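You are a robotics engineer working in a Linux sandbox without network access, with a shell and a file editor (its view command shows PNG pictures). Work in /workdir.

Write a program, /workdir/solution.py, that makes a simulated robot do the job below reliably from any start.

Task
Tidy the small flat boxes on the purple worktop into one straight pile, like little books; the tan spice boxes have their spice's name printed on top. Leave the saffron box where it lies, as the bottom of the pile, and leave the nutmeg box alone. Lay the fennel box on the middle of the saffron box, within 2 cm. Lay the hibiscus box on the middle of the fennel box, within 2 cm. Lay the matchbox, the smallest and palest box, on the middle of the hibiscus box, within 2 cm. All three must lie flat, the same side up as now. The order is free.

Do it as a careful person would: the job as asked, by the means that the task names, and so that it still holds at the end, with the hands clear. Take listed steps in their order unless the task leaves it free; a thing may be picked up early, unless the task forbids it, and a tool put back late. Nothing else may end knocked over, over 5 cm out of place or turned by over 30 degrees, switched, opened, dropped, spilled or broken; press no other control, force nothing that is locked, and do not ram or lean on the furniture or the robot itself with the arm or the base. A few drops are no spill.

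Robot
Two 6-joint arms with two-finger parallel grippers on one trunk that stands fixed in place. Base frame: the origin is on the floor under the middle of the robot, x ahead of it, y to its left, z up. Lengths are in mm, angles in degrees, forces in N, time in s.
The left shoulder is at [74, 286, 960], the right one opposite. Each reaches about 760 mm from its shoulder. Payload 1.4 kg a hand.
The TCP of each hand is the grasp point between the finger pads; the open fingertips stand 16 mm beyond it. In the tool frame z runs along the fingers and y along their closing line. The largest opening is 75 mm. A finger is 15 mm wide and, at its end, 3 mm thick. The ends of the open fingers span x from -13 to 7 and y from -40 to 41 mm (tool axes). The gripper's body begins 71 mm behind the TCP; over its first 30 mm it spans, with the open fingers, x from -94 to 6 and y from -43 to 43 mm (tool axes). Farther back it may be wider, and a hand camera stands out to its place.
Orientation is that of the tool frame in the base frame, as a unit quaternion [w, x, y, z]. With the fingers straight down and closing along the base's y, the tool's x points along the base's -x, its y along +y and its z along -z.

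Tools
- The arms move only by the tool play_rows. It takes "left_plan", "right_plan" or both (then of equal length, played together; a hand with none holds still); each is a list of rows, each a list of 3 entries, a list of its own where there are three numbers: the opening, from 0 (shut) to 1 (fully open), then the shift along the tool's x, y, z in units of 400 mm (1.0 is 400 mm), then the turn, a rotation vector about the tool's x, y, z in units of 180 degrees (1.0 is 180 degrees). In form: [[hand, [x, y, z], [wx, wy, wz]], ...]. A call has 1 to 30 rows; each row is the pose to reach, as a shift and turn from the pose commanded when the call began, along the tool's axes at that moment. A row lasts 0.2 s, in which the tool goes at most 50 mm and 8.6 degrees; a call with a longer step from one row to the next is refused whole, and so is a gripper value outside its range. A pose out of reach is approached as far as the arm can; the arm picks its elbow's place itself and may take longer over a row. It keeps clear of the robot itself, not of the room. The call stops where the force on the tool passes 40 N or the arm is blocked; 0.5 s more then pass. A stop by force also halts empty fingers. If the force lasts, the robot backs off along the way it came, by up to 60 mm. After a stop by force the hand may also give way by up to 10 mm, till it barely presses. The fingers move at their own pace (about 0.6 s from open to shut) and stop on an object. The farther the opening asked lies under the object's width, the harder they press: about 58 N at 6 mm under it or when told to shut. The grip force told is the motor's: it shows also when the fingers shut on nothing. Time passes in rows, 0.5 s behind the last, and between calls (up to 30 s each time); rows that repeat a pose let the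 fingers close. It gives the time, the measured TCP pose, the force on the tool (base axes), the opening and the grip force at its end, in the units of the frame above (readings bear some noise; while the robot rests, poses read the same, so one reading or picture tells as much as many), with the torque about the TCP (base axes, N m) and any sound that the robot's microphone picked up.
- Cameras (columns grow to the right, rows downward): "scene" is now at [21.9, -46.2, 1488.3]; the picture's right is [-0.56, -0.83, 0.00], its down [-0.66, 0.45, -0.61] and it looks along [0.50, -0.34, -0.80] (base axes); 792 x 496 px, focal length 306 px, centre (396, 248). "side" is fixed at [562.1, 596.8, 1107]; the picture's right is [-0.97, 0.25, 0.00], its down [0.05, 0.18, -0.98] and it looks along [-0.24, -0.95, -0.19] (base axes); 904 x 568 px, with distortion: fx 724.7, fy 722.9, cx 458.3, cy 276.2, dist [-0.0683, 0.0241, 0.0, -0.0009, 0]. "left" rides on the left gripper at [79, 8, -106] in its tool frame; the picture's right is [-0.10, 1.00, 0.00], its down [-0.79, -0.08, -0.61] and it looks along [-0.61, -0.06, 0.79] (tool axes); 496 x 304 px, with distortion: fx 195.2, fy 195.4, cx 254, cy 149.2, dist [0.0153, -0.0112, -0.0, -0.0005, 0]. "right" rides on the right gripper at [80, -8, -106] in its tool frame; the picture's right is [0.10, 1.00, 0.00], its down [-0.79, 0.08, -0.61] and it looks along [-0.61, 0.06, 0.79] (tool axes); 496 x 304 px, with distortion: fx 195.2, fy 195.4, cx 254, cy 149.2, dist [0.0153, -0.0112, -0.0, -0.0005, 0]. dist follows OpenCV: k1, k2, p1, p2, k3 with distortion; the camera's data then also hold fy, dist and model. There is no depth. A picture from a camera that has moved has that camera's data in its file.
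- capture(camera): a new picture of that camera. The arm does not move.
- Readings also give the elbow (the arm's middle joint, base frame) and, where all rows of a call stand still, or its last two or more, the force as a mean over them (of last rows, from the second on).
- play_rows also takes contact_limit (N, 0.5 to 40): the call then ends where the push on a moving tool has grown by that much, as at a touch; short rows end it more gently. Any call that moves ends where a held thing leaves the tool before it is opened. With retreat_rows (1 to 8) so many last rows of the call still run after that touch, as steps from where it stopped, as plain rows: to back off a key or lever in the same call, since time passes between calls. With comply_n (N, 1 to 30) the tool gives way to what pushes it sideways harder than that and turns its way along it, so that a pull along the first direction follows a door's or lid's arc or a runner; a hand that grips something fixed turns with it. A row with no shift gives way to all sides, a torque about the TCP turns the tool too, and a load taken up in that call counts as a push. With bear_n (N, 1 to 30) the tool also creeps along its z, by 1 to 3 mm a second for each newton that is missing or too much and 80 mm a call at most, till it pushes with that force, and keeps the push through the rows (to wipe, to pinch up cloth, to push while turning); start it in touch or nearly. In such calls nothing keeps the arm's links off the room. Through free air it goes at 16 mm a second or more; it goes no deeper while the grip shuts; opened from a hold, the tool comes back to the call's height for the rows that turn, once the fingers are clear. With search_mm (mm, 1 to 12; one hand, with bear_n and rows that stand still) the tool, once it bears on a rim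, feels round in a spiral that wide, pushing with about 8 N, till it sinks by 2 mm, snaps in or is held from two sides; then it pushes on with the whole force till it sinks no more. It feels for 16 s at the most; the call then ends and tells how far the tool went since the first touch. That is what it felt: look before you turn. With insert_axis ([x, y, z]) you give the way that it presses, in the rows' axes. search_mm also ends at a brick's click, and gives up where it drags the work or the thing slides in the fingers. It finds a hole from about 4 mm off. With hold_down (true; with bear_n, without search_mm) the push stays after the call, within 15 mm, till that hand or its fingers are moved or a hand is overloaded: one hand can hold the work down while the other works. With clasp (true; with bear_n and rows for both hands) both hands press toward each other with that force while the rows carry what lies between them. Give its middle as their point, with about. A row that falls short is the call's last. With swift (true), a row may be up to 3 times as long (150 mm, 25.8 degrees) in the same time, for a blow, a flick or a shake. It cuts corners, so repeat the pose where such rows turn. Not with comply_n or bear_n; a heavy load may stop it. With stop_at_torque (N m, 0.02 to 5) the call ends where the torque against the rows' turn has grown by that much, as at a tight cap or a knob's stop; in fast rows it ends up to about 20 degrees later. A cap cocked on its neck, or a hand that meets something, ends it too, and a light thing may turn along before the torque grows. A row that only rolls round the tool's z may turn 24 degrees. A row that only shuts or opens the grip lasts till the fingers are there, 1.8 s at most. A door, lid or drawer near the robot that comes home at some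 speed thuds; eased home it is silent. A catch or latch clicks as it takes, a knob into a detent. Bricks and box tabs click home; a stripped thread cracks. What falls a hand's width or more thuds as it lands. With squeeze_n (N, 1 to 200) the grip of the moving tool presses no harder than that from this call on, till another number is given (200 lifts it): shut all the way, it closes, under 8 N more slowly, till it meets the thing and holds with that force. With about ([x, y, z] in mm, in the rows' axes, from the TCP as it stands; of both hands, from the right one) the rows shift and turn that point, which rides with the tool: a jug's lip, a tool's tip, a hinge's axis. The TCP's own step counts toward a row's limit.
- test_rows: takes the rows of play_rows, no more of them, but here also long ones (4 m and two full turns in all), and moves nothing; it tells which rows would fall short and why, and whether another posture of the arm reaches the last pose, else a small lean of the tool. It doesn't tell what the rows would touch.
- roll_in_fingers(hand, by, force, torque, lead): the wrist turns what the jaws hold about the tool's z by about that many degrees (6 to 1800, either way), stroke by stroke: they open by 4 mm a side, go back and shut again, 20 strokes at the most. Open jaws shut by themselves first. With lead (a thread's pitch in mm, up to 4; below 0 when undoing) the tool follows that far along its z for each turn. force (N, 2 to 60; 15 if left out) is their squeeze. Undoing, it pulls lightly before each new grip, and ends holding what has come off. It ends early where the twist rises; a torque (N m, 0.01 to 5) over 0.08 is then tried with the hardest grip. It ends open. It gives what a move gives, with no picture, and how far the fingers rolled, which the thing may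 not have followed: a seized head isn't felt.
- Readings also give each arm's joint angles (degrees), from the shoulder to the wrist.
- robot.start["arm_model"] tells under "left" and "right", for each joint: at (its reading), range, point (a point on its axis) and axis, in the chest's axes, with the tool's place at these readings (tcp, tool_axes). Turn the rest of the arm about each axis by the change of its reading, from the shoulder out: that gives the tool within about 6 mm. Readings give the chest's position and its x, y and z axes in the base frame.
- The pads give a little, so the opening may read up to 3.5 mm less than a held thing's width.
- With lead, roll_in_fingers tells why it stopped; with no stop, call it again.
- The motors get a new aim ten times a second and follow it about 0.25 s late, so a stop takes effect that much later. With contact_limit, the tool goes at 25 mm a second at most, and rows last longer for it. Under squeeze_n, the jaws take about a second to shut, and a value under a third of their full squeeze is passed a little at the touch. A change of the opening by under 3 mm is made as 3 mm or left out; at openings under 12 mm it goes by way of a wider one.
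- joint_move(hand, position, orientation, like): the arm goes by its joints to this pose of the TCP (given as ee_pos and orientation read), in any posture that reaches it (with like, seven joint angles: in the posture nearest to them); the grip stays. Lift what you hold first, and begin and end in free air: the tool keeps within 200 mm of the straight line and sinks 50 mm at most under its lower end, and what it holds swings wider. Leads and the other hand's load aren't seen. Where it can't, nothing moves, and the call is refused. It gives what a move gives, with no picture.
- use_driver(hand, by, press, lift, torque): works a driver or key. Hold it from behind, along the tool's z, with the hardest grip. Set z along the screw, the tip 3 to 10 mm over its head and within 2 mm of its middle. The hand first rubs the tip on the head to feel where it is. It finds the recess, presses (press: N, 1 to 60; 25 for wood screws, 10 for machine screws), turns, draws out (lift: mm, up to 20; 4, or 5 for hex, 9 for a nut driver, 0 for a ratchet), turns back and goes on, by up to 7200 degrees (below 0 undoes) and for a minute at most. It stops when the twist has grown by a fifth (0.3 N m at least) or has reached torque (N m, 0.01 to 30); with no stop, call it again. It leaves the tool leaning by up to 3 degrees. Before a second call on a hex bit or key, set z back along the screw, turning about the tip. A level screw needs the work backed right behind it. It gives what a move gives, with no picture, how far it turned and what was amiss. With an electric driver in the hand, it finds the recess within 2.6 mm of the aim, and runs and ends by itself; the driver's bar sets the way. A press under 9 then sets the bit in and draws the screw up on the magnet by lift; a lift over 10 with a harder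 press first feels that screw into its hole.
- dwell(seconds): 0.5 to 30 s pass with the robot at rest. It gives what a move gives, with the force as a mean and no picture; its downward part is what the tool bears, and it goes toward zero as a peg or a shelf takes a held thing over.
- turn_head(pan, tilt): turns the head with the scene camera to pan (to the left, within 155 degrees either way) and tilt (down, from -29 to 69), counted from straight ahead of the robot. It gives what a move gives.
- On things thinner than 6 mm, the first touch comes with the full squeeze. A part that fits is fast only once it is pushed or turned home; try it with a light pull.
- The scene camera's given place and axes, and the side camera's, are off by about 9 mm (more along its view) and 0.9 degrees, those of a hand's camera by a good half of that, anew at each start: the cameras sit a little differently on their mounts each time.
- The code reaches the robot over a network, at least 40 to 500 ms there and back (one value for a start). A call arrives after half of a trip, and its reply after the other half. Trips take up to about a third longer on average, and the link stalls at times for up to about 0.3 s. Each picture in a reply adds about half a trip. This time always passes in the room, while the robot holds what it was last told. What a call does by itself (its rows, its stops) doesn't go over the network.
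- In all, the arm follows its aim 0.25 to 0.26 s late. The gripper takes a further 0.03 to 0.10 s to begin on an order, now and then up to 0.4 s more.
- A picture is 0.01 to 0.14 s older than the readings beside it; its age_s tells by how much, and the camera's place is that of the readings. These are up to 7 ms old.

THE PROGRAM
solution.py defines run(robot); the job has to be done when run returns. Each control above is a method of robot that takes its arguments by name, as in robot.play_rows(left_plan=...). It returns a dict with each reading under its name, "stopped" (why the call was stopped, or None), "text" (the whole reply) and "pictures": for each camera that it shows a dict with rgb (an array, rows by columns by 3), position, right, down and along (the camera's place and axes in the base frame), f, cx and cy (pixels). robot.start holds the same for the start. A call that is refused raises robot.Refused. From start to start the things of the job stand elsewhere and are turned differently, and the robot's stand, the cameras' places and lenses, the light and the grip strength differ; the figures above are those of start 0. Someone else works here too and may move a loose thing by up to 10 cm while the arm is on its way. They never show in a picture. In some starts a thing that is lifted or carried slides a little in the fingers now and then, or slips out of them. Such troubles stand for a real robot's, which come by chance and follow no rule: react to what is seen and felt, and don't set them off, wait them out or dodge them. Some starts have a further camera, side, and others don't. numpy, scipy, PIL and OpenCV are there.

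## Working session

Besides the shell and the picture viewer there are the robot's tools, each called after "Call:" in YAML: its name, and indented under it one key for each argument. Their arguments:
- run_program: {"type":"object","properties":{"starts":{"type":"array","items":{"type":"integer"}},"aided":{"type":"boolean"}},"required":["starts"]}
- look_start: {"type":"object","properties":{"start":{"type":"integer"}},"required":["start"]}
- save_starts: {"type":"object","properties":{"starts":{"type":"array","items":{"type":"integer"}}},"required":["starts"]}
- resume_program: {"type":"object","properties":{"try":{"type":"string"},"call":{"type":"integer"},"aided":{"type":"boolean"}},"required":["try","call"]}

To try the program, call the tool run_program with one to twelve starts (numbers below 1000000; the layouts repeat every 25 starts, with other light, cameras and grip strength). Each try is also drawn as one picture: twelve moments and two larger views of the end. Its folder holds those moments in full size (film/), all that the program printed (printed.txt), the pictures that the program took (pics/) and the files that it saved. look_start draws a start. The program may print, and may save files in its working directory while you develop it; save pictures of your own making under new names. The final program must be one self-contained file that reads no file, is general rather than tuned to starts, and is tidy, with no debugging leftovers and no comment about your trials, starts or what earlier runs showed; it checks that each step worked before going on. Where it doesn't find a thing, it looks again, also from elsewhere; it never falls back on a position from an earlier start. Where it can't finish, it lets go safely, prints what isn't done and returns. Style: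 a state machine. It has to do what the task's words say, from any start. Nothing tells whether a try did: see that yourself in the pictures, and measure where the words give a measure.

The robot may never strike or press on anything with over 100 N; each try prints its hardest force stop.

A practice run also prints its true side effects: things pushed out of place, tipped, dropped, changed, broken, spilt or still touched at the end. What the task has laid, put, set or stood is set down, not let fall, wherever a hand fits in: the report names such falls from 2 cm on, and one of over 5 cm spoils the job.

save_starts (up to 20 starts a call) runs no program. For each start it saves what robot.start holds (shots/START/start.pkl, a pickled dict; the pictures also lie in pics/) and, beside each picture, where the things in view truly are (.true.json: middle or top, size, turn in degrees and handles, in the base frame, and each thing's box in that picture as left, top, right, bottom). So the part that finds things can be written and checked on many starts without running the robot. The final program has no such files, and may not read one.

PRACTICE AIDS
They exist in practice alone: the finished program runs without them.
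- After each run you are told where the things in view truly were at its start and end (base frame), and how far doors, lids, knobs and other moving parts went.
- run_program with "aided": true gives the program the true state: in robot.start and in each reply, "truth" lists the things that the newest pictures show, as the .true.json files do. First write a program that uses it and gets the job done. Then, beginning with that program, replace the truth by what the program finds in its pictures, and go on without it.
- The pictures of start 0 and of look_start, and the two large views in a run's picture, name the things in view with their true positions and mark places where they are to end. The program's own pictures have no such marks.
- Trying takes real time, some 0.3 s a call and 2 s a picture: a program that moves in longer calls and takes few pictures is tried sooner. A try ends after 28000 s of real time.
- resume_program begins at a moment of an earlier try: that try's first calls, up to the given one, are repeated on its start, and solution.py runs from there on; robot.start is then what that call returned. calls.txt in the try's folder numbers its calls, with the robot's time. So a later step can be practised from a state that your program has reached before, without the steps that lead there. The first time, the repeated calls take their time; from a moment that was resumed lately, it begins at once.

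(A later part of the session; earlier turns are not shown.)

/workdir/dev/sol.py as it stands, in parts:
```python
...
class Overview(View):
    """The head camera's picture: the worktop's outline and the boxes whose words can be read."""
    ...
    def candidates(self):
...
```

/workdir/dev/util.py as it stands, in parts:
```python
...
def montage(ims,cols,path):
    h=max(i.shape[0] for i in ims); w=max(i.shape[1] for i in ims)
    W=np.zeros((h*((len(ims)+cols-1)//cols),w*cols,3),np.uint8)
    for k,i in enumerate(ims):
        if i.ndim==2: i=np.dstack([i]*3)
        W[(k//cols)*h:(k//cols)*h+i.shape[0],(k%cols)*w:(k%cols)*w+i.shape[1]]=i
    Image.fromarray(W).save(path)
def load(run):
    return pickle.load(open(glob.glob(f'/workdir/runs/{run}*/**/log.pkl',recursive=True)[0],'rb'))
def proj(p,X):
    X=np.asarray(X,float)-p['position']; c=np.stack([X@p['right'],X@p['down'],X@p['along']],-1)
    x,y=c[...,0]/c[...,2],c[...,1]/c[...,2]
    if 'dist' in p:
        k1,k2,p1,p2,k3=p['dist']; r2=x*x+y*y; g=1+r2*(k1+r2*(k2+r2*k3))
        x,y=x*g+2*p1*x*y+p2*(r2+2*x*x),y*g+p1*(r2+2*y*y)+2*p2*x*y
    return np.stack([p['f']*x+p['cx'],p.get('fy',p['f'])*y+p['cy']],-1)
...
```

```bash
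cd /workdir/dev; cat parts/e_job.py dbg_tail.py; cat brief.sh show.py t_find.py t_plan.py util.py; ls /workdir /workdir/runs
```

```text
# ----------------------------------------------------------------------------------------- the job

HEAD_POSES = ((0, 52), (0, 62), (20, 50), (-20, 50))         # pan and tilt
SQUEEZE = 20.0                           # N
MOST_APPROACHES, MOST_SETBACKS = 40, 12


class State(Enum):
    SURVEY = auto()                      # park the arms and find the boxes with the head camera
    CHOOSE = auto()                      # judge the pile and plan the next move
    APPROACH = auto()                    # hover over the box and measure it with the hand camera
    GRIP = auto()
    LIFT = auto()
    CARRY = auto()
    AIM = auto()                         # measure the pile and the load in one picture
    SET_DOWN = auto()
    RELEASE = auto()
    CHECK = auto()                       # measure where the box has come to lie
    RECOVER = auto()
    GIVE_UP = auto()
    DONE = auto()


class Job:
    """The state machine: each state is the method of its name, which gives the next state."""

    def __init__(self, robot):
        self.robot = robot
        self.arms = [Arm(robot, side) for side in SIDES]
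        self.overview = self.plan = self.view = None
        self.boxes = {}                  # the boxes in sight, by name
        self.task = None                 # the names of the box to move and of its support
        self.covered = set()             # the boxes on which another has been laid
        self.skews = dict.fromkeys(PILE, 0.0)    # how far each was laid turned on its support
        self.crooked = False             # whether the box laid last was measured to lie badly
        self.detours = dict.fromkeys(PILE, 0)
        self.piled = 0                   # how many boxes are known to lie right on the saffron box
        self.approaches = self.setbacks = 0

    def run(self):
        state = State.SURVEY
        while state is not State.DONE:
            try:
                state = getattr(self, state.name.lower())()
            except (Setback, self.robot.Refused) as trouble:
                print(f"{state.name}: {trouble}")
                self.setbacks += 1
                state = State.RECOVER if self.setbacks <= MOST_SETBACKS else State.GIVE_UP

    # Steps that several states share.

    def replan(self):
        name, support = self.task
        self.plan = plan_move(self.arms, self.boxes[name], self.boxes.get(support), self.boxes.values(),
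                              self.overview.worktop, detour_cost=4 * (1 + self.detours[name]) ** 2)

    def locate(self, view, box, radius):
        """Find the box with the hand camera, and learn from it where the hand truly is."""
        arm = self.plan.arm
        seen = find_box(view, arm.hand.inverse @ box, radius)
        if not seen:
            return None
        if seen.axes[:, 0] @ (arm.hand.inverse @ box).axes[:, 0] < 0:
            seen = replace(seen, axes=seen.axes * [-1, -1, 1])
        measured = arm.hand @ seen
        if angle_between(measured.axes, box.axes) + abs(measured.position[2] - box.position[2]) / 2 > 12:
            return measured              # it is the box that lies otherwise than was thought
        arm.correct(box @ seen.inverse)
        return box

    def steer(self, height, sideways, upward):
        """Bring the hand to that height over the planned grip, within the two tolerances."""
        arm, box, goal = self.plan.arm, self.plan.box, self.plan.pick.raised(height)
        for _ in range(5):
            arm.move_to(goal)
            if self.locate(arm.look(), box, 15) is not box:
                raise Setback(f"the {box.name} is no longer where it was")
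            miss = arm.hand.points(FINGERTIP[None])[0] - goal.points(FINGERTIP[None])[0]
            if (abs(miss @ goal.axes[:, 1]) < sideways and abs(miss[2]) < upward and np.linalg.norm(miss) < 7
                    and abs(wrap(arm.hand.yaw - goal.yaw)) < 3):
                return
            if arm.reading.position[2] > arm.aim.position[2] + 15:
                break
        raise Setback(f"the fingers do not get round the {box.name}")

    def gripping(self):
        return self.plan.arm.opening == 0 and abs(self.plan.arm.width - self.plan.width) < 6

    def measure_load(self):
        """Check that the box is still held and measure how; the view keeps it masked."""
        arm = self.plan.arm
        self.view = arm.look()
        seen = find_box(self.view, arm.held, 25) if self.gripping() else None
        if not seen:
            raise Setback(f"the {arm.held.name} is not in the grip as it was")
        arm.held = seen
        self.view.hide(seen.corners)

    def place_pose(self):
        plan = self.plan
        obstacles = [box for box in self.boxes.values() if box.name not in (plan.box.name, self.task[1])]
        poses, costs = place_poses(plan.arm, plan.goal, plan.arm.held.inverse[None], plan.width, obstacles)
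        if costs[0] >= BEYOND:
            raise Setback(f"the place for the {plan.box.name} is out of reach with this grip")
        return poses[0]

    def other_boxes(self):
        return [box for box in self.boxes.values() if box.name != self.plan.box.name]

    # The states.

    def survey(self):
        for arm in self.arms:
            arm.park()
        overviews = []
        for pan, tilt in HEAD_POSES:
            self.robot.turn_head(pan=pan, tilt=tilt)
            overviews.append(Overview(self.robot.capture(camera="scene")["pictures"]["scene"]))
            if set(NAMES) <= self.covered | set(overviews[-1].boxes):
                break
        self.overview = max(overviews, key=lambda overview: len(overview.boxes))
        self.boxes, level = {}, 0
        for name in NAMES:
            if name in self.overview.boxes:
                self.boxes[name] = self.overview.box_at_level(name, level)
            level = level + 1 if name in self.covered and name not in self.boxes else 0
        return State.CHOOSE

    def choose(self):
        in_sight = [name for name in PILE if name in self.boxes]
        under = PILE[:PILE.index(in_sight[0])] if in_sight else PILE
        if not self.covered.issuperset(under):
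            raise Setback("the pile is not to be seen")
        top, self.piled = self.boxes[in_sight[0]], len(under)
        pile = [top]
        for level in reversed(range(len(under))):
            pile.append(flat_box(under[level], top.position, level, pile[-1].yaw - self.skews[pile[-1].name]))
        if under and (self.crooked or self.overview.overhang(pile, self.boxes.values()) > 14):
            print(f"The {top.name} does not lie right: it is laid anew.")
            self.piled -= 1
            self.task = top.name, None
        elif top.name == PILE[-1]:
            print("The pile is done.")
            return State.DONE
        elif PILE[len(under) + 1] in self.boxes:
            self.task = PILE[len(under) + 1], top.name
        elif PILE[len(under) + 1] in self.covered and len(in_sight) > 1:
            self.task = in_sight[1], None
        else:
            raise Setback(f"the {PILE[len(under) + 1]} is not to be seen")
        self.replan()
        return State.APPROACH

    def approach(self):
        self.approaches += 1
        if self.approaches > MOST_APPROACHES:
            return State.GIVE_UP
        arm, name, hovered = self.plan.arm, self.plan.box.name, self.plan.pick
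        arm.travel(hovered.raised(45), self.boxes.values())
        view = arm.look(calibrate=True)
        box = self.locate(view, self.boxes[name], 55)
        if not box or np.linalg.norm(arm.correction.position) > 40:
            raise Setback(f"the {name} is not where it was seen")
        for other in self.other_boxes():
            seen = find_box(view, arm.hand.inverse @ other, 45) if other.apart(box) < 170 else None
            if seen:
                self.boxes[other.name] = replace(other, position=(arm.hand @ seen).position)
        self.boxes[name] = box
        self.replan()
        if self.plan.arm is not arm:
            arm.park()
            return State.APPROACH
        if self.plan.cost >= BEYOND:
            raise Setback(f"no grip brings the {name} to the pile")
        return State.GRIP if angle_between(self.plan.pick.axes, hovered.axes) < 20 else State.APPROACH

    def grip(self):
        arm, box = self.plan.arm, self.plan.box
        arm.set_opening(self.plan.width + PLAY)
        arm.move_to(self.plan.pick.raised(35), 2 * SLOW)
        self.steer(height=2 * box.half[2] + 4, sideways=2.0, upward=4.0)
        self.steer(height=0.0, sideways=5.0, upward=1.8)
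        arm.set_opening(0.0, squeeze_n=SQUEEZE)
        if not self.gripping():
            raise Setback(f"the fingers have not closed on the {box.name}")
        arm.held, self.crooked = arm.hand.inverse @ box, False
        return State.LIFT

    def lift(self):
        self.plan.arm.rise(30)
        self.measure_load()
        return State.CARRY

    def carry(self):
        arm, support, place = self.plan.arm, self.plan.support, self.place_pose()
        boxes = self.other_boxes()
        arm.travel(lookout(arm, self.view, place, support, boxes) if support else place.raised(25), boxes)
        return State.AIM if support else State.SET_DOWN

    def aim(self):
        arm, support = self.plan.arm, self.plan.support
        self.measure_load()
        located = self.locate(self.view, support, 45)
        if not located:
            seen = find_box(self.view, arm.hand.inverse @ support, 130, range(0, 180, 5))
            if not seen:
                raise Setback(f"the {support.name} is not where it was seen")
            located = arm.hand @ seen
        self.boxes[support.name] = self.plan.support = located
        self.plan.goal = box_on(arm.held.name, located)
        if located.apart(support) > 25:
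            return State.CARRY
        arm.travel(self.place_pose().raised(22), self.other_boxes())
        return State.SET_DOWN

    def set_down(self):
        arm = self.plan.arm
        self.measure_load()
        place = self.place_pose()
        for height in (14, 10, 8):
            arm.move_to(place.raised(height))
            if arm.hand.apart(place) < 1.5 and arm.hand.position[2] < place.position[2] + 14:
                break
        if not arm.touch(place.position[2], 8 if self.plan.support else 14):
            raise Setback(f"the {arm.held.name} meets nothing where it should come to rest")
        return State.RELEASE

    def release(self):
        arm = self.plan.arm
        arm.set_opening(self.plan.width + PLAY)
        if arm.width < self.plan.width + PLAY / 2:
            raise Setback("the fingers have not opened")
        arm.held = None
        if self.plan.support:
            self.covered.add(self.plan.support.name)
        else:
            self.detours[self.plan.box.name] += 1
        arm.rise(45)
        arm.set_opening(FULL_OPENING)
        return State.CHECK if self.plan.support else State.SURVEY

    def check(self):
        arm, goal = self.plan.arm, self.plan.goal
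        seen = find_box(arm.look(), arm.hand.inverse @ goal, 40, range(0, 180, 5))
        if seen:
            laid = goal.inverse @ arm.hand @ seen
            offset = np.linalg.norm(laid.position[:2])
            self.skews[laid.name] = laid.yaw
            self.crooked = offset > 13 or laid.tilt > 7
            print(f"The {laid.name} lies {offset:.0f} mm from the middle of the {self.plan.support.name}.")
        return State.SURVEY

    def recover(self):
        """Put a load back where it came from, or else draw the empty hand back; then look anew."""
        if not self.plan:
            return State.SURVEY
        arm = self.plan.arm
        if arm.held and self.gripping():
            if self.plan.goal is self.plan.box:
                arm.lower_load()
                return State.RELEASE
            self.plan = replace(self.plan, goal=self.plan.box, support=None)
            arm.rise(15)
            return State.CARRY
        arm.withdraw()
        arm.correction = replace(arm.correction, position=np.zeros(3))
        self.plan = None
        return State.SURVEY

    def give_up(self):
        for arm in self.arms:
            for step in (arm.lower_load, arm.withdraw, arm.park):
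                try:
                    step()
                except (Setback, self.robot.Refused) as trouble:
                    print(trouble)
        for name, support in list(zip(PILE[1:], PILE))[self.piled:]:
            print(f"Not done: the {name} is not known to lie on the {support}.")
        return State.DONE


def run(robot):
    Job(robot).run()


# ======================================================================== development logging only
import pickle, time, traceback
np.set_printoptions(precision=1, suppress=True, linewidth=220)
LOG, FINDS, NOW = [], [], {"state": "", "truth": {}, "clock": 0, "pic": -1}


class Logged:
    def __init__(self, robot):
        self.robot, self.start, self.Refused = robot, robot.start, robot.Refused

    def __getattr__(self, name):
        def call(**k):
            r = getattr(self.robot, name)(**k)
            LOG.append((name, NOW["state"], dict(r), k))
            NOW["clock"] = r.get("clock", NOW["clock"])
            if name == "capture":
                NOW["pic"] = len(LOG) - 1
            for t in r.get("truth", []) or []:
                if "size" in t:
                    old = NOW["truth"].get(t["name"])
                    if old and np.linalg.norm(np.subtract(old["centre"], t["centre"])) > 1.5 and (NOW["state"] not in ("lift", "carry", "aim", "set_down") or t["name"] != NOW.get("held")):
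                        print("      TRUTH", t["name"], old["centre"], "->", t["centre"], "yaw", t["yaw"], "tilt", t["tilt"])
                    NOW["truth"][t["name"]] = t
            return r
        return call


def euler(R):
    e = Rotation.from_matrix(R @ FINGERS_DOWN).as_euler("ZXY", degrees=True)
    return np.array([e[0], -e[2], e[1]])


_play = Arm.play
def play(self, poses, **o):
    try:
        _play(self, poses, **o)
    finally:
        r = LOG[-1][2]
        print(f"    {len(LOG):3} t{NOW['clock']:.0f} {self.side[0]} n{len(poses.position):2} hand", self.hand.position, euler(self.hand.axes),
              "lag", self.reading.position - self.aim.position, rotation_vector(self.reading.axes @ self.aim.axes.T),
              "m", np.array([m.min() for m in self.margins(poses)]), "w", self.width, "F", r.get(self.side + "_contact_force"), r.get("stopped") or "")
Arm.play = play

_find = find_box
def find_box(view, near, radius, *a, **k):
    b = _find(view, near, radius, *a, **k)
    FINDS.append((NOW["pic"], NOW["state"], near.name, (near.position, near.axes), radius, b and (b.position, b.axes, b.score),
                  (view.camera.position, view.camera.axes), np.packbits(view.clear > 0)))
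    if b:
        d = near.inverse @ b
        print(f"      find {near.name[:4]} pic {NOW['pic']} score {b.score:.2f} rim {b.rim:.2f} in tool", b.position, "vs expected", d.position, f"yaw {wrap(d.yaw,180):.1f} tilt {d.tilt:.1f}")
    else:
        print(f"      find {near.name[:4]} pic {NOW['pic']} NONE r={radius}")
    return b

_correct = Arm.correct
def correct(self, hand):
    _correct(self, hand)
    print("      corr", self.correction.position, rotation_vector(self.correction.axes), "hand", self.hand.position, euler(self.hand.axes),
          "mount", self.mount.position - self.nominal_mount.position)
Arm.correct = correct

_replan = Job.replan
def replan(self):
    _replan(self)
    p = self.plan
    g = p.box.inverse @ p.pick
    NOW["held"] = p.box.name
    print(f"  PLAN {p.box.name} {p.arm.side} cost {p.cost:.1f} w {p.width} pick", p.pick.position, euler(p.pick.axes), "in box", g.position, euler(g.axes),
          "->", p.support.name if p.support else "SPOT", p.goal.position, round(float(p.goal.yaw)))
Job.replan = replan

_over = Overview.overhang
def overhang(self, *a):
    v = _over(self, *a)
    print(f"  overhang {v:.1f}")
    return v
Overview.overhang = overhang

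def wrap_state(name):
    f = getattr(Job, name)
    def g(self):
        NOW["state"] = name
        print(f"== {name} t={NOW['clock']}")
        out = f(self)
        if name == "survey":
            for b in self.boxes.values():
                print("  ", b.name, b.position, round(float(b.yaw), 1), round(self.overview.boxes[b.name].score, 2))
        return out
    setattr(Job, name, g)
for s in State:
    if s is not State.DONE:
        wrap_state(s.name.lower())


def run(robot):
    job = None
    try:
        job = Job(Logged(robot))
        job.run()
    except Exception:
        traceback.print_exc()
        print(traceback.format_exc())
    finally:
        pickle.dump((robot.start, LOG, FINDS), open("log.pkl", "wb"))
        print(" " * 3000 + "calls", len(LOG), "clock", NOW["clock"], "setbacks", job and job.setbacks, "detours", job and sum(job.detours.values()))
#!/bin/bash
# brief.sh RUN [max lines]
grep -E "^[A-Z]|PLAN|overhang|TRUTH|NONE|Error|File" /workdir/runs/$1/printed.txt | cut -c1-210 | head -${2:-60}
import sys
from util import *
from sol import *
def overlay(L,F,k,z=1.5):
    p=list(L[k][2]['pictures'].values())[0]
    im=cv2.resize(p['rgb'],None,fx=z,fy=z,interpolation=cv2.INTER_CUBIC)
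    for pic,state,name,near,rad,res,cam,clear in F:
        if pic!=k: continue
        v=View(p,Pose(*cam))
        for b,col in ((near,(0,120,255)),(res,(0,255,0))):
            if b is None or (col[1]==120 and res): continue
            B=Box(b[0],b[1],name); u=v.project(B.points(rim_points(v,B)))
            cv2.polylines(im,[np.round(((u+.5)*z-.5)*8).astype(np.int32)],True,col,1,cv2.LINE_AA,3)
    cv2.putText(im,f'{k} {L[k][1]}',(4,im.shape[0]-8),0,.6,(255,255,0),2)
    return im
if __name__=='__main__':
    st,L,F=load(sys.argv[1])
    ks=[int(a) for a in sys.argv[2:]] or [k for k,l in enumerate(L) if l[0]=='capture' and l[1] not in('','survey')]
    z=1.5 if len(ks)<=4 else 1 if len(ks)<=12 else .75
    montage([overlay(L,F,k,z) for k in ks],2 if len(ks)<=4 else 3 if len(ks)<=12 else 4,'/tmp/a.png')
import sys, time
from util import *
from sol import *
np.set_printoptions(precision=1,suppress=True,linewidth=200)
for run in sys.argv[1:]:
    st,L,F=load(run)
    for pic,state,name,near,rad,res,cam,clear in F:
        p=list(L[pic][2]['pictures'].values())[0]
        v=View(p,Pose(cam[0],upright(cam[1]))); v.clear=np.unpackbits(clear)[:v.clear.size].reshape(v.clear.shape).astype(np.float32)
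        near=Box(near[0],upright(near[1]),name)
        fits=[fit_box(v,r,6,15) for r in search_boxes(v,[name],near,rad,range(-20,21,5) if rad<100 else range(0,180,5))]
        fits.sort(key=lambda b:-b.score-b.rim)
        out=f'{run} {pic:3} {state:8} {name[:4]} r{rad} was {res and round(res[2],2)}'
        for b in fits:
            d=near.inverse@b
            out+=f' | {b.score:.2f} {b.rim:.2f} {d.position} yaw {wrap(d.yaw,180):.1f} tilt {d.tilt:.1f}'
        print(out)
import time, sys, pickle, json
from util import *
from sol import *
import sol
np.set_printoptions(precision=1,suppress=True,linewidth=200)
def euler(R):
    e = Rotation.from_matrix(R @ FINGERS_DOWN).as_euler("ZXY", degrees=True)
    return np.array([e[0], -e[2], e[1]])
class Fake:
    def __init__(s,st): s.start=st
    def capture(s,camera): return s.start
for s in (25,26,27,28,29,30,31,32,33,34,35,37):
    st,L=load(f'006_start{s}')
    r=[r for n,t,r in L if t=='survey' and n=='capture'][0]
    t0=time.time(); ov=Overview(r['pictures']['scene']); t1=time.time()
    arms=[Arm(Fake(st),side) for side in SIDES]
    for a in arms: a.aim=a.reading=a.rest
    B={n:ov.box_at_level(n,0) for n in ov.boxes}
    print(s,len(B),'%.1fs'%(t1-t0),'overhang',[round(float(ov.overhang([b],B.values())),1) for b in B.values() if b.name!='matchbox'])
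    for t in r['truth']:
        if 'size' in t: B[t['name']]=flat_box(t['name'],np.array(t['centre']),0,t['yaw'])
    for k in (1,2,3):
        for leg in range(3):
            t0=time.time()
            p=plan_move(arms,B[PILE[k]],B[PILE[k-1]],B.values(),ov.worktop,4*(1+leg)**2)
            g=p.box.inverse@p.pick
            print(f"   {p.box.name[:4]} {p.arm.side:5} cost {p.cost:5.1f} w {p.width}", p.box.position[:2], "in box", g.position, euler(g.axes),"->", p.support.name[:4] if p.support else "SPOT", p.goal.position, round(float(p.goal.yaw)),'%.1fs'%(time.time()-t0))
            B[PILE[k]]=p.goal
            if p.support: del B[PILE[k-1]]; break
import numpy as np, cv2, pickle, glob
from PIL import Image
def montage(ims,cols,path):
    h=max(i.shape[0] for i in ims); w=max(i.shape[1] for i in ims)
    W=np.zeros((h*((len(ims)+cols-1)//cols),w*cols,3),np.uint8)
    for k,i in enumerate(ims):
        if i.ndim==2: i=np.dstack([i]*3)
        W[(k//cols)*h:(k//cols)*h+i.shape[0],(k%cols)*w:(k%cols)*w+i.shape[1]]=i
    Image.fromarray(W).save(path)
def load(run):
    return pickle.load(open(glob.glob(f'/workdir/runs/{run}*/**/log.pkl',recursive=True)[0],'rb'))
def proj(p,X):
    X=np.asarray(X,float)-p['position']; c=np.stack([X@p['right'],X@p['down'],X@p['along']],-1)
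    x,y=c[...,0]/c[...,2],c[...,1]/c[...,2]
    if 'dist' in p:
        k1,k2,p1,p2,k3=p['dist']; r2=x*x+y*y; g=1+r2*(k1+r2*(k2+r2*k3))
        x,y=x*g+2*p1*x*y+p2*(r2+2*x*x),y*g+p1*(r2+2*y*y)+2*p2*x*y
    return np.stack([p['f']*x+p['cx'],p.get('fy',p['f'])*y+p['cy']],-1)
def corners(t,z):
    a=np.radians(t['yaw']); u=np.array([np.cos(a),np.sin(a),0]); v=np.array([-np.sin(a),np.cos(a),0])
    c=np.array([*t['centre'][:2],z])
    return np.array([c+u*i*t['size'][0]/2+v*j*t['size'][1]/2 for i,j in((1,1),(1,-1),(-1,-1),(-1,1))])
/workdir:
dev
pics
runs
shots
solution.py
start0

/workdir/runs:
002_start0
003_start0
004_start11
004_start2
004_start3
004_start4
005_start0
006_start25
006_start26
006_start27
006_start28
006_start29
006_start30
006_start31
006_start32
006_start33
006_start34
006_start35
006_start37
007_start4
008_start0
008_start1
008_start4
008_start6
```

```bash
cd /workdir/dev; ./brief.sh 008_start1 60; ./brief.sh 008_start4 80; python3 - <<'E'
from util import *
st,L,F=load('008_start1')
print([(k,l[1]) for k,l in enumerate(L) if l[0]=='capture' and l[1]=='survey'])
E
```

```text
  PLAN fennel box left cost 3.9 w 60.0 pick [452.6  48.9 844.2] [-89.5  20.    0. ] in box [-5.5  0.  11.2] [-0. 20.  0.] -> saffron box [580.3 264.2 849. ] -19
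      find matc pic 7 NONE r=45
  PLAN fennel box left cost 1.4 w 60.0 pick [452.6  48.9 844.2] [-89.5  20.    0. ] in box [-5.5  0.  11.2] [-0. 20.  0.] -> saffron box [580.3 264.2 849. ] -19
The fennel box lies 2 mm from the middle of the saffron box.
  overhang 4.0
  PLAN hibiscus box left cost 3.7 w 60.0 pick [396.2 224.6 844.2] [-89.3  20.    0. ] in box [-11.5   0.   11.2] [-0. 20.  0.] -> fennel box [580.1 264.8 865. ] -18
      find matc pic 43 NONE r=45
  PLAN hibiscus box left cost 1.8 w 60.0 pick [396.2 219.9 844.2] [-89.3  25.   -0. ] in box [-6.8  0.  11.2] [-0. 25.  0.] -> fennel box [580.1 264.8 865. ] -18
      TRUTH hibiscus box [398.0, 211.0, 833.0] -> [400.0, 211.0, 833.0] yaw -91.0 tilt 0
The hibiscus box lies 2 mm from the middle of the fennel box.
CHOOSE: the pile is not to be seen
CHOOSE: the pile is not to be seen
CHOOSE: the pile is not to be seen
CHOOSE: the pile is not to be seen
CHOOSE: the pile is not to be seen
CHOOSE: the pile is not to be seen
CHOOSE: the pile is not to be seen
CHOOSE: the pile is not to be seen
CHOOSE: the pile is not to be seen
CHOOSE: the pile is not to be seen
CHOOSE: the pile is not to be seen
CHOOSE: the pile is not to be seen
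CHOOSE: the pile is not to be seen
Not done: the hibiscus box is not known to lie on the fennel box.
Not done: the matchbox is not known to lie on the hibiscus box.
  PLAN fennel box right cost 1.8 w 60.0 pick [ 450.9 -239.1  843. ] [-89.9  -0.    0. ] in box [ 0.  0. 10.] [-0. -0.  0.] -> saffron box [ 492.7 -100.7  849. ] -69
      find saff pic 7 NONE r=45
  PLAN fennel box right cost 0.2 w 60.0 pick [ 450.9 -239.1  843. ] [-89.9  -0.    0. ] in box [ 0.  0. 10.] [-0. -0.  0.] -> saffron box [ 492.7 -100.7  849. ] -69
The fennel box lies 4 mm from the middle of the saffron box.
  overhang 5.3
  PLAN hibiscus box right cost 5.5 w 60.0 pick [501.6  -1.6 844.2] [89.9 25.   0. ] in box [ 6.8  0.  11.2] [180.  25.   0.] -> fennel box [494.9 -96.8 865. ] -69
      find fenn pic 38 NONE r=45
  PLAN hibiscus box right cost 2.7 w 60.0 pick [501.6  -7.6 844.2] [89.9 25.   0. ] in box [12.8  0.  11.2] [180.  25.   0.] -> fennel box [494.9 -96.8 865. ] -69
      find fenn pic 56 NONE r=45
      find fenn pic 56 NONE r=130
AIM: the fennel box is not where it was seen
      TRUTH hibiscus box [412.0, 25.0, 878.0] -> [412.0, 26.0, 891.0] yaw -69.0 tilt 1
  overhang 5.3
  PLAN hibiscus box right cost 6.1 w 60.0 pick [501.6 -10.  844.2] [89.7 25.   0. ] in box [12.8  0.  11.2] [180.  25.   0.] -> fennel box [494.7 -96.7 865. ] -69
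  PLAN hibiscus box right cost 2.5 w 60.0 pick [501.6 -10.  844.2] [89.7 25.   0. ] in box [12.8  0.  11.2] [180.  25.   0.] -> fennel box [493.5 -95.3 865.1] -69
      find fenn pic 91 NONE r=45
      find fenn pic 91 NONE r=130
AIM: the fennel box is not where it was seen
      TRUTH hibiscus box [416.0, 29.0, 883.0] -> [414.0, 28.0, 894.0] yaw -69.0 tilt 2
  overhang 5.3
  PLAN hibiscus box right cost 6.1 w 60.0 pick [503.7 -11.2 844.2] [90.6 25.   0. ] in box [12.8  0.  11.2] [180.  25.   0.] -> fennel box [494.9 -96.8 865. ] -69
  PLAN hibiscus box right cost 2.5 w 60.0 pick [503.7 -11.2 844.2] [90.6 25.   0. ] in box [12.8  0.  11.2] [180.  25.   0.] -> fennel box [494.6 -94.9 864.9] -69
      find fenn pic 121 NONE r=45
      find fenn pic 121 NONE r=130
AIM: the fennel box is not where it was seen
      TRUTH hibiscus box [461.0, 47.0, 897.0] -> [457.0, 45.0, 903.0] yaw -70.0 tilt 3
      TRUTH hibiscus box [457.0, 45.0, 903.0] -> [459.0, 47.0, 912.0] yaw -70.0 tilt 4
  overhang 5.3
  PLAN hibiscus box right cost 6.1 w 60.0 pick [504.3  -7.2 844.2] [87.8 25.   0. ] in box [ 6.8 -0.4 11.2] [177.  25.  -0.] -> fennel box [494.9 -96.8 865. ] -69
  PLAN hibiscus box right cost 2.5 w 60.0 pick [504.4 -13.2 844.2] [87.8 25.   0. ] in box [12.8 -0.4 11.2] [177.  25.  -0.] -> fennel box [495.1 -95.5 865.2] -69
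      find fenn pic 155 NONE r=45
      find fenn pic 155 NONE r=130
AIM: the fennel box is not where it was seen
      TRUTH hibiscus box [417.0, 32.0, 890.0] -> [415.0, 31.0, 901.0] yaw -73.0 tilt 2
  overhang 5.3
  PLAN hibiscus box right cost 6.0 w 60.0 pick [504.   -7.3 844.2] [87.7 25.   0. ] in box [ 6.8 -0.4 11.2] [177.  25.  -0.] -> fennel box [495.  -96.7 865. ] -69
  PLAN hibiscus box right cost 2.3 w 60.0 pick [504.   -7.3 844.2] [87.7 25.   0. ] in box [ 6.8 -0.4 11.2] [177.  25.  -0.] -> fennel box [494.9 -95.  864.9] -69
      find fenn pic 188 NONE r=45
      find fenn pic 188 NONE r=130
AIM: the fennel box is not where it was seen
      TRUTH hibiscus box [417.0, 28.0, 887.0] -> [417.0, 28.0, 899.0] yaw -71.0 tilt 1
  overhang 5.3
  PLAN hibiscus box right cost 6.0 w 60.0 pick [506.  -15.9 844.2] [89.7 25.   0. ] in box [12.8  0.  11.2] [180.  25.   0.] -> fennel box [495. -97. 865.] -69
  PLAN hibiscus box right cost 2.4 w 60.0 pick [506.  -15.9 844.2] [89.7 25.   0. ] in box [12.8  0.  11.2] [180.  25.   0.] -> fennel box [493.9 -94.8 864.3] -69
      find hibi pic 220 NONE r=25
LIFT: the hibiscus box is not in the grip as it was
      TRUTH hibiscus box [493.0, 3.0, 864.0] -> [493.0, 4.0, 881.0] yaw -90.0 tilt 2
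      find hibi pic 223 NONE r=25
SET_DOWN: the hibiscus box is not in the grip as it was
      TRUTH hibiscus box [492.0, 3.0, 853.0] -> [491.0, 3.0, 843.0] yaw -90.0 tilt 3
      TRUTH hibiscus box [491.0, 3.0, 843.0] -> [492.0, 3.0, 837.0] yaw -90.0 tilt 3
      TRUTH hibiscus box [492.0, 3.0, 837.0] -> [493.0, 4.0, 835.0] yaw -90.0 tilt 2
      TRUTH hibiscus box [493.0, 4.0, 835.0] -> [493.0, 4.0, 833.0] yaw -90.0 tilt 0
  overhang 3.6
  PLAN hibiscus box right cost 6.1 w 60.0 pick [505.4 -14.3 844.2] [90.5 25.   0. ] in box [12.8  0.  11.2] [180.  25.   0.] -> fennel box [494.8 -96.8 865. ] -69
  PLAN hibiscus box right cost 2.3 w 60.0 pick [505.4 -14.3 844.2] [90.5 25.   0. ] in box [12.8  0.  11.2] [180.  25.   0.] -> fennel box [494.6 -94.5 864.6] -69
      find hibi pic 256 NONE r=25
LIFT: the hibiscus box is not in the grip as it was
      TRUTH hibiscus box [494.0, 4.0, 862.0] -> [496.0, 4.0, 879.0] yaw -91.0 tilt 3
      find hibi pic 259 NONE r=25
SET_DOWN: the hibiscus box is not in the grip as it was
      TRUTH hibiscus box [493.0, 2.0, 849.0] -> [493.0, 3.0, 841.0] yaw -91.0 tilt 3
      TRUTH hibiscus box [493.0, 3.0, 841.0] -> [494.0, 4.0, 835.0] yaw -91.0 tilt 3
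      TRUTH hibiscus box [494.0, 4.0, 835.0] -> [495.0, 4.0, 833.0] yaw -91.0 tilt 0
  overhang 5.3
  PLAN hibiscus box right cost 6.2 w 60.0 pick [507.6 -13.8 844.2] [86.7 25.   0. ] in box [12.8 -0.4 11.2] [177.  25.  -0.] -> fennel box [495.1 -96.7 865. ] -69
  PLAN hibiscus box right cost 2.6 w 60.0 pick [507.6 -13.8 844.2] [86.7 25.   0. ] in box [12.8 -0.4 11.2] [177.  25.  -0.] -> fennel box [495.2 -94.6 864.6] -69
      find fenn pic 288 NONE r=45
      find fenn pic 288 NONE r=130
AIM: the fennel box is not where it was seen
      TRUTH hibiscus box [457.0, 47.0, 890.0] -> [455.0, 46.0, 900.0] yaw -72.0 tilt 1
      find hibi pic 291 NONE r=25
SET_DOWN: the hibiscus box is not in the grip as it was
      TRUTH hibiscus box [492.0, 5.0, 852.0] -> [492.0, 5.0, 844.0] yaw -90.0 tilt 4
      TRUTH hibiscus box [492.0, 5.0, 844.0] -> [492.0, 6.0, 836.0] yaw -90.0 tilt 3
  overhang 3.6
  PLAN hibiscus box right cost 5.8 w 60.0 pick [505.7  -5.2 844.2] [87.3 25.   0. ] in box [ 6.8 -0.4 11.2] [177.  25.  -0.] -> fennel box [494.6 -96.5 865. ] -69
      find fenn pic 310 NONE r=45
  PLAN hibiscus box right cost 2.8 w 60.0 pick [505.7 -11.2 844.2] [87.3 25.   0. ] in box [12.8 -0.4 11.2] [177.  25.  -0.] -> fennel box [494.6 -96.5 865. ] -69
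LIFT: the right arm was stopped: stopped in row 3 (right hand): the held thing left the tool; the commanded pose is now the measured one
[(5, 'survey'), (35, 'survey'), (37, 'survey'), (39, 'survey'), (41, 'survey'), (72, 'survey'), (74, 'survey'), (76, 'survey'), (78, 'survey'), (82, 'survey'), (84, 'survey'), (86, 'survey'), (88, 'survey'), (90, 'survey'), (92, 'survey'), (94, 'survey'), (96, 'survey'), (98, 'survey'), (100, 'survey'), (102, 'survey'), (104, 'survey'), (106, 'survey'), (108, 'survey'), (110, 'survey'), (112, 'survey'), (114, 'survey'), (116, 'survey'), (118, 'survey'), (120, 'survey'), (122, 'survey'), (124, 'survey'), (126, 'survey'), (128, 'survey'), (130, 'survey'), (132, 'survey'), (134, 'survey'), (136, 'survey'), (138, 'survey'), (140, 'survey'), (142, 'survey'), (144, 'survey'), (146, 'survey'), (148, 'survey'), (150, 'survey'), (152, 'survey'), (154, 'survey'), (156, 'survey'), (158, 'survey'), (160, 'survey'), (162, 'survey'), (164, 'survey'), (166, 'survey'), (168, 'survey'), (170, 'survey'), (172, 'survey'), (174, 'survey'), (176, 'survey')]
```

```bash
cd /workdir/dev; python3 show.py 008_start4 56 91 220 256
```

```text
(no output)
```

View /tmp/a.png

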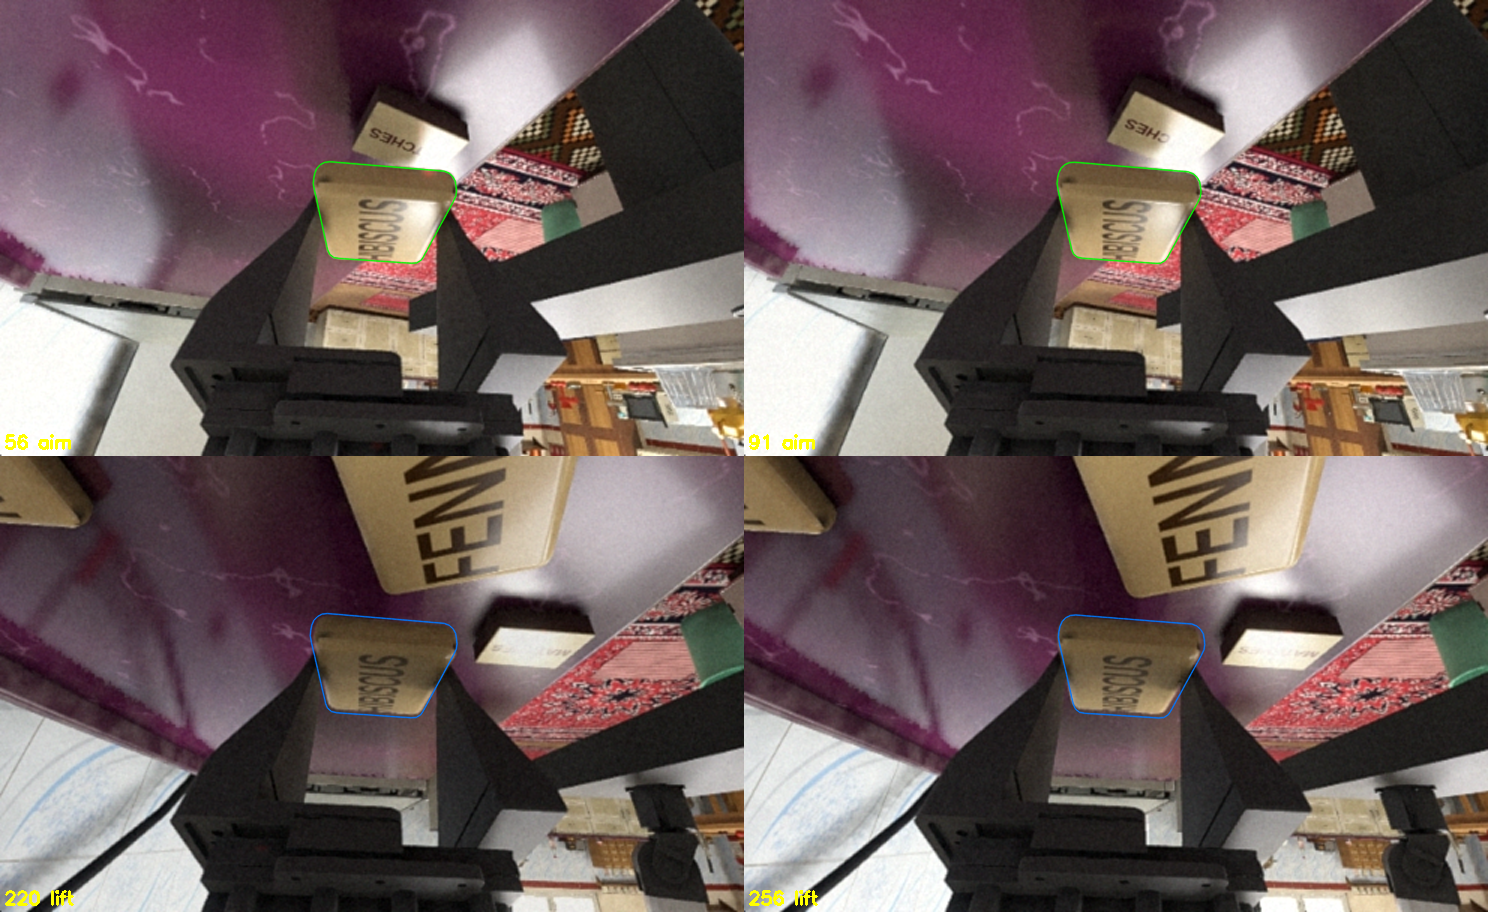

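```bash
cd /workdir/dev; python3 t_find.py 008_start4 | grep -E "None|r25" | cut -c1-200; python3 - <<'E'
from util import *
from sol import *
np.set_printoptions(precision=1,suppress=True,linewidth=200)
st,L,F=load('008_start1')
ims=[]
for k in (5,35,72,74,76,78):
    p=L[k][2]['pictures']['scene']
    ov=Overview(p)
    print(k,[(b.name[:4],b.position[:2].round(),round(b.score,2),round(b.rim,2)) for b in sorted(ov.candidates(),key=lambda b:-b.score)[:7]])
    t=[t for t in L[k][2]['truth'] if t['name']=='saffron box' or t['name']=='hibiscus box']
    u=proj(p,[580,264,860]).astype(int)
    ims.append(cv2.resize(p['rgb'][u[1]-40:u[1]+40,u[0]-50:u[0]+50],None,fx=5,fy=5,interpolation=cv2.INTER_CUBIC))
montage(ims,3,'/tmp/a.png')
E
```

```text
008_start4   7 approach saff r45 was None | 0.00 0.00 [  8.5 -44.1   0. ] yaw -10.0 tilt 0.0 | 0.00 0.00 [21.9  4.5  0. ] yaw -15.0 tilt 0.0
008_start4  17 lift     fenn r25 was 0.97 | 0.97 1.00 [ 0.2 -0.8 -0.3] yaw -0.0 tilt 0.4 | 0.35 0.49 [-4.8 -0.2  1.1] yaw 0.9 tilt 5.8
008_start4  19 aim      fenn r25 was 0.98 | 0.98 1.00 [  0.1  -0.  -12.8] yaw -0.4 tilt 1.3 | 0.68 1.00 [ -0.1   0.4 -12.6] yaw -0.5 tilt 1.9
008_start4  21 set_down fenn r25 was 0.98 | 0.98 0.78 [ 0.3  0.  -0.4] yaw -0.0 tilt 0.3 | 0.68 0.79 [ 0.3  0.4 -0.4] yaw -0.2 tilt 1.2
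008_start4  38 approach fenn r45 was None | 0.04 0.20 [-44.   20.3  -5.2] yaw -21.3 tilt 4.7 | 0.02 0.18 [-42.   19.5  -5.1] yaw -21.2 tilt 5.0
008_start4  54 lift     hibi r25 was 0.93 | 0.93 0.98 [-3.9 -0.6 -0. ] yaw -0.1 tilt 0.4 | 0.50 0.39 [-1.3  0.1 -1.8] yaw -0.4 tilt 4.7
008_start4  56 aim      hibi r25 was 0.93 | 0.93 0.75 [-0.4 -0.1 -0.1] yaw 0.2 tilt 0.4 | 0.62 0.75 [-0.9  0.4 -0.4] yaw -0.3 tilt 0.8
008_start4  56 aim      fenn r45 was None | 0.00 0.00 [ -2.9 -41.1   0. ] yaw 10.0 tilt 0.0 | 0.00 0.00 [ -4.5 -43.4   0. ] yaw 10.0 tilt 0.0
008_start4  56 aim      fenn r130 was None | 0.02 0.00 [-124.3  -18.3   -4.4] yaw -14.6 tilt 3.0 | -0.11 0.00 [-120.9  -18.1   -4.7] yaw -20.0 tilt 0.5
008_start4  59 set_down hibi r25 was 0.94 | 0.94 0.97 [0.4 0.  0.2] yaw -0.2 tilt 0.4 | 0.49 0.39 [ 3.1  0.7 -1.6] yaw -0.5 tilt 4.4
008_start4  89 lift     hibi r25 was 0.94 | 0.94 0.97 [-2.6  0.  -0.3] yaw -0.3 tilt 0.4 | 0.50 0.37 [-0.7  0.7 -2.4] yaw -0.6 tilt 4.8
008_start4  91 aim      hibi r25 was 0.94 | 0.94 0.76 [0.2 0.  0.2] yaw -0.1 tilt 0.1 | 0.62 0.76 [-0.2  0.5 -0. ] yaw -0.5 tilt 0.3
008_start4  91 aim      fenn r45 was None | 0.00 0.00 [ -4.9 -41.5   0. ] yaw 10.0 tilt 0.0 | 0.00 0.00 [ -4.5 -43.4   0. ] yaw 10.0 tilt 0.0
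008_start4  91 aim      fenn r130 was None | 0.18 0.00 [-120.4  -17.4   -5.7] yaw -17.7 tilt 2.2 | 0.03 0.00 [-118.7  -17.3   -7.9] yaw -26.3 tilt 5.7
008_start4  94 set_down hibi r25 was 0.94 | 0.94 0.98 [-0.3  0.  -0.1] yaw 0.1 tilt 0.2 | 0.48 0.40 [ 1.1  0.7 -2.4] yaw -0.0 tilt 4.5
008_start4 119 lift     hibi r25 was 0.94 | 0.94 0.97 [-1.7  0.5 -0. ] yaw -0.1 tilt 0.5 | 0.55 0.97 [-2.7  1.  -0.7] yaw -0.4 tilt 0.9
008_start4 121 aim      hibi r25 was 0.94 | 0.94 0.91 [-0.3 -0.1 -0.2] yaw 0.1 tilt 0.4 | 0.45 0.34 [ 2.2  0.8 -1.8] yaw -0.5 tilt 4.0
008_start4 121 aim      fenn r45 was None | 0.00 0.00 [-18.   21.2  -0. ] yaw 10.0 tilt 0.0 | 0.00 0.00 [-10.2 -34.3   0. ] yaw 10.0 tilt 0.0
008_start4 121 aim      fenn r130 was None | 0.00 0.00 [-31.1  57.5   0. ] yaw -85.0 tilt 0.0 | 0.00 0.00 [-38.  113.1   0. ] yaw -85.0 tilt 0.0
008_start4 125 set_down hibi r25 was 0.94 | 0.94 0.98 [0.3 0.1 0.2] yaw -0.1 tilt 0.3 | 0.45 0.41 [ 2.3  0.9 -1.3] yaw -0.4 tilt 3.4
008_start4 153 lift     hibi r25 was 0.94 | 0.94 0.98 [-1.   0.9  0. ] yaw -0.2 tilt 0.5 | 0.48 0.42 [-0.4  1.4 -2.6] yaw -0.8 tilt 5.0
008_start4 155 aim      hibi r25 was 0.96 | 0.96 0.86 [-0.2  0.5 -0.4] yaw -2.9 tilt 1.0 | 0.56 0.39 [ 1.2  1.1 -3. ] yaw -2.9 tilt 4.4
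008_start4 155 aim      fenn r45 was None | 0.00 0.00 [-10.5 -41.1   0. ] yaw 5.0 tilt 0.0 | 0.00 0.00 [-18.   21.2  -0. ] yaw 10.0 tilt 0.0
008_start4 155 aim      fenn r130 was None | 0.09 0.02 [ -87.7 -101.8   -4.2] yaw 35.5 tilt 2.9 | 0.00 0.00 [-22.4  72.3  -0. ] yaw -85.0 tilt 0.0
008_start4 158 set_down hibi r25 was 0.94 | 0.94 1.00 [-0.1  0.  -0.1] yaw 0.1 tilt 0.1 | 0.51 0.41 [ 0.7  0.6 -2.8] yaw -0.1 tilt 5.0
008_start4 186 lift     hibi r25 was 0.93 | 0.93 0.98 [-2.7 -1.5  0.4] yaw -0.6 tilt 0.3 | 0.52 0.41 [-2.2 -0.8 -1.4] yaw -1.2 tilt 3.6
008_start4 188 aim      hibi r25 was 0.96 | 0.96 0.92 [-0.3 -0.  -0.1] yaw -0.1 tilt 0.1 | 0.58 0.37 [ 4.5  1.1 -1.4] yaw 0.7 tilt 5.5
008_start4 188 aim      fenn r45 was None | 0.00 0.00 [-18.   21.2   0. ] yaw 10.0 tilt 0.0 | 0.00 0.00 [-15.8 -25.5   0. ] yaw 5.0 tilt 0.0
008_start4 188 aim      fenn r130 was None | 0.19 0.00 [-124.   -21.    -9.6] yaw -20.3 tilt 10.1 | -0.08 0.00 [-119.4  -28.8   -4.6] yaw 21.1 tilt 13.0
008_start4 191 set_down hibi r25 was 0.95 | 0.95 0.98 [-0.  0. -0.] yaw -0.0 tilt 0.1 | 0.50 0.36 [ 3.3  1.  -1.6] yaw 0.1 tilt 4.6
008_start4 220 lift     hibi r25 was None | 0.54 0.43 [ 0.9 -0.1 -3.5] yaw -0.3 tilt 2.3 | 0.48 0.32 [ 8.5 -0.8 -1. ] yaw -1.8 tilt 3.9
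008_start4 223 set_down hibi r25 was None | 0.56 0.43 [-0.2 -1.  -2.5] yaw -1.0 tilt 0.7 | 0.54 0.40 [ 1.4  0.1 -3.1] yaw -0.1 tilt 1.9
008_start4 256 lift     hibi r25 was None | 0.56 0.38 [ 0.8  1.8 -3.7] yaw -0.9 tilt 2.1 | 0.53 0.37 [ 5.1  1.2 -2.4] yaw -1.4 tilt 3.0
008_start4 259 set_down hibi r25 was None | 0.62 0.50 [-1.9  1.2 -2.9] yaw -0.4 tilt 0.6 | 0.54 0.45 [ 1.   1.9 -3.3] yaw -0.8 tilt 1.4
008_start4 286 lift     hibi r25 was 0.94 | 0.94 1.00 [-2.8  0.  -0.2] yaw -0.1 tilt 0.4 | 0.46 0.40 [-1.6  0.7 -2.1] yaw -0.4 tilt 4.3
008_start4 288 aim      hibi r25 was 0.95 | 0.95 0.78 [ 0.2  0.4 -0.2] yaw -3.2 tilt 0.8 | 0.54 0.37 [ 4.6  1.  -1.3] yaw -3.6 tilt 3.8
008_start4 288 aim      fenn r45 was None | 0.00 0.00 [-18.   21.2   0. ] yaw 10.0 tilt 0.0 | 0.00 0.00 [-10.5 -41.1   0. ] yaw 5.0 tilt 0.0
008_start4 288 aim      fenn r130 was None | 0.05 0.07 [-92.3 -49.    3.8] yaw 74.1 tilt 10.7 | -0.07 0.03 [-94.3 -57.9   4.1] yaw 75.0 tilt 12.3
008_start4 291 set_down hibi r25 was None | 0.55 0.38 [ 5.7  0.9 -3. ] yaw -0.3 tilt 0.7 | 0.49 0.33 [11.4  0.2 -1.3] yaw -1.5 tilt 2.2
008_start4 310 approach fenn r45 was None | 0.06 0.19 [-39.9  21.8  -0.6] yaw -21.5 tilt 6.5 | 0.00 0.00 [-2.  0. -0.] yaw 0.0 tilt 0.0
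008_start4 344 lift     hibi r25 was 0.76 | 0.76 0.66 [ 1.6 -0.1 -0.4] yaw -0.4 tilt 1.2 | 0.31 0.03 [-24.    1.4   0.6] yaw -0.7 tilt 3.0
008_start4 346 aim      hibi r25 was None | 0.48 0.27 [-7.   0.1 -0.5] yaw 1.9 tilt 3.1 | 0.44 0.29 [-10.5   0.9   0.7] yaw 2.6 tilt 2.4
5 [('matc', array([475., 154.]), np.float64(0.92), np.float64(1.0)), ('fenn', array([453.,  43.]), np.float64(0.91), np.float64(1.0)), ('nutm', array([642., 159.]), np.float64(0.85), np.float64(1.0)), ('saff', array([580., 264.]), np.float64(0.85), np.float64(1.0)), ('hibi', array([398., 214.]), np.float64(0.85), np.float64(1.0)), ('matc', array([475., 154.]), np.float64(0.83), np.float64(1.0)), ('hibi', array([580., 264.]), np.float64(0.62), np.float64(1.0))]
35 [('matc', array([475., 154.]), np.float64(0.93), np.float64(1.0)), ('nutm', array([642., 159.]), np.float64(0.85), np.float64(1.0)), ('hibi', array([398., 214.]), np.float64(0.83), np.float64(1.0)), ('matc', array([475., 154.]), np.float64(0.83), np.float64(1.0)), ('fenn', array([596., 272.]), np.float64(0.64), np.float64(0.54)), ('hibi', array([642., 159.]), np.float64(0.57), np.float64(1.0)), ('hibi', array([398., 214.]), np.float64(0.57), np.float64(1.0))]
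72 [('matc', array([475., 154.]), np.float64(0.94), np.float64(1.0)), ('nutm', array([642., 159.]), np.float64(0.88), np.float64(1.0)), ('matc', array([475., 154.]), np.float64(0.86), np.float64(1.0)), ('saff', array([613., 279.]), np.float64(0.58), np.float64(0.51)), ('hibi', array([642., 159.]), np.float64(0.57), np.float64(1.0)), ('nutm', array([613., 279.]), np.float64(0.57), np.float64(0.51)), ('hibi', array([642., 159.]), np.float64(0.57), np.float64(1.0))]
74 [('matc', array([476., 155.]), np.float64(0.95), np.float64(1.0)), ('nutm', array([643., 161.]), np.float64(0.88), np.float64(1.0)), ('matc', array([476., 155.]), np.float64(0.87), np.float64(1.0)), ('hibi', array([643., 161.]), np.float64(0.59), np.float64(1.0)), ('saff', array([616., 280.]), np.float64(0.59), np.float64(0.51)), ('fenn', array([643., 161.]), np.float64(0.56), np.float64(1.0)), ('nutm', array([616., 280.]), np.float64(0.56), np.float64(0.51))]
76 [('matc', array([476., 154.]), np.float64(0.94), np.float64(1.0)), ('nutm', array([643., 159.]), np.float64(0.89), np.float64(1.0)), ('matc', array([476., 154.]), np.float64(0.83), np.float64(1.0)), ('saff', array([615., 277.]), np.float64(0.6), np.float64(0.54)), ('hibi', array([643., 159.]), np.float64(0.58), np.float64(1.0)), ('hibi', array([643., 159.]), np.float64(0.57), np.float64(1.0)), ('nutm', array([615., 277.]), np.float64(0.57), np.float64(0.54))]
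78 [('matc', array([474., 154.]), np.float64(0.96), np.float64(1.0)), ('nutm', array([640., 159.]), np.float64(0.9), np.float64(1.0)), ('matc', array([474., 154.]), np.float64(0.88), np.float64(1.0)), ('saff', array([611., 279.]), np.float64(0.56), np.float64(0.51)), ('hibi', array([640., 159.]), np.float64(0.55), np.float64(1.0)), ('hibi', array([611., 279.]), np.float64(0.53), np.float64(0.5)), ('saff', array([640., 159.]), np.float64(0.53), np.float64(1.0))]
```

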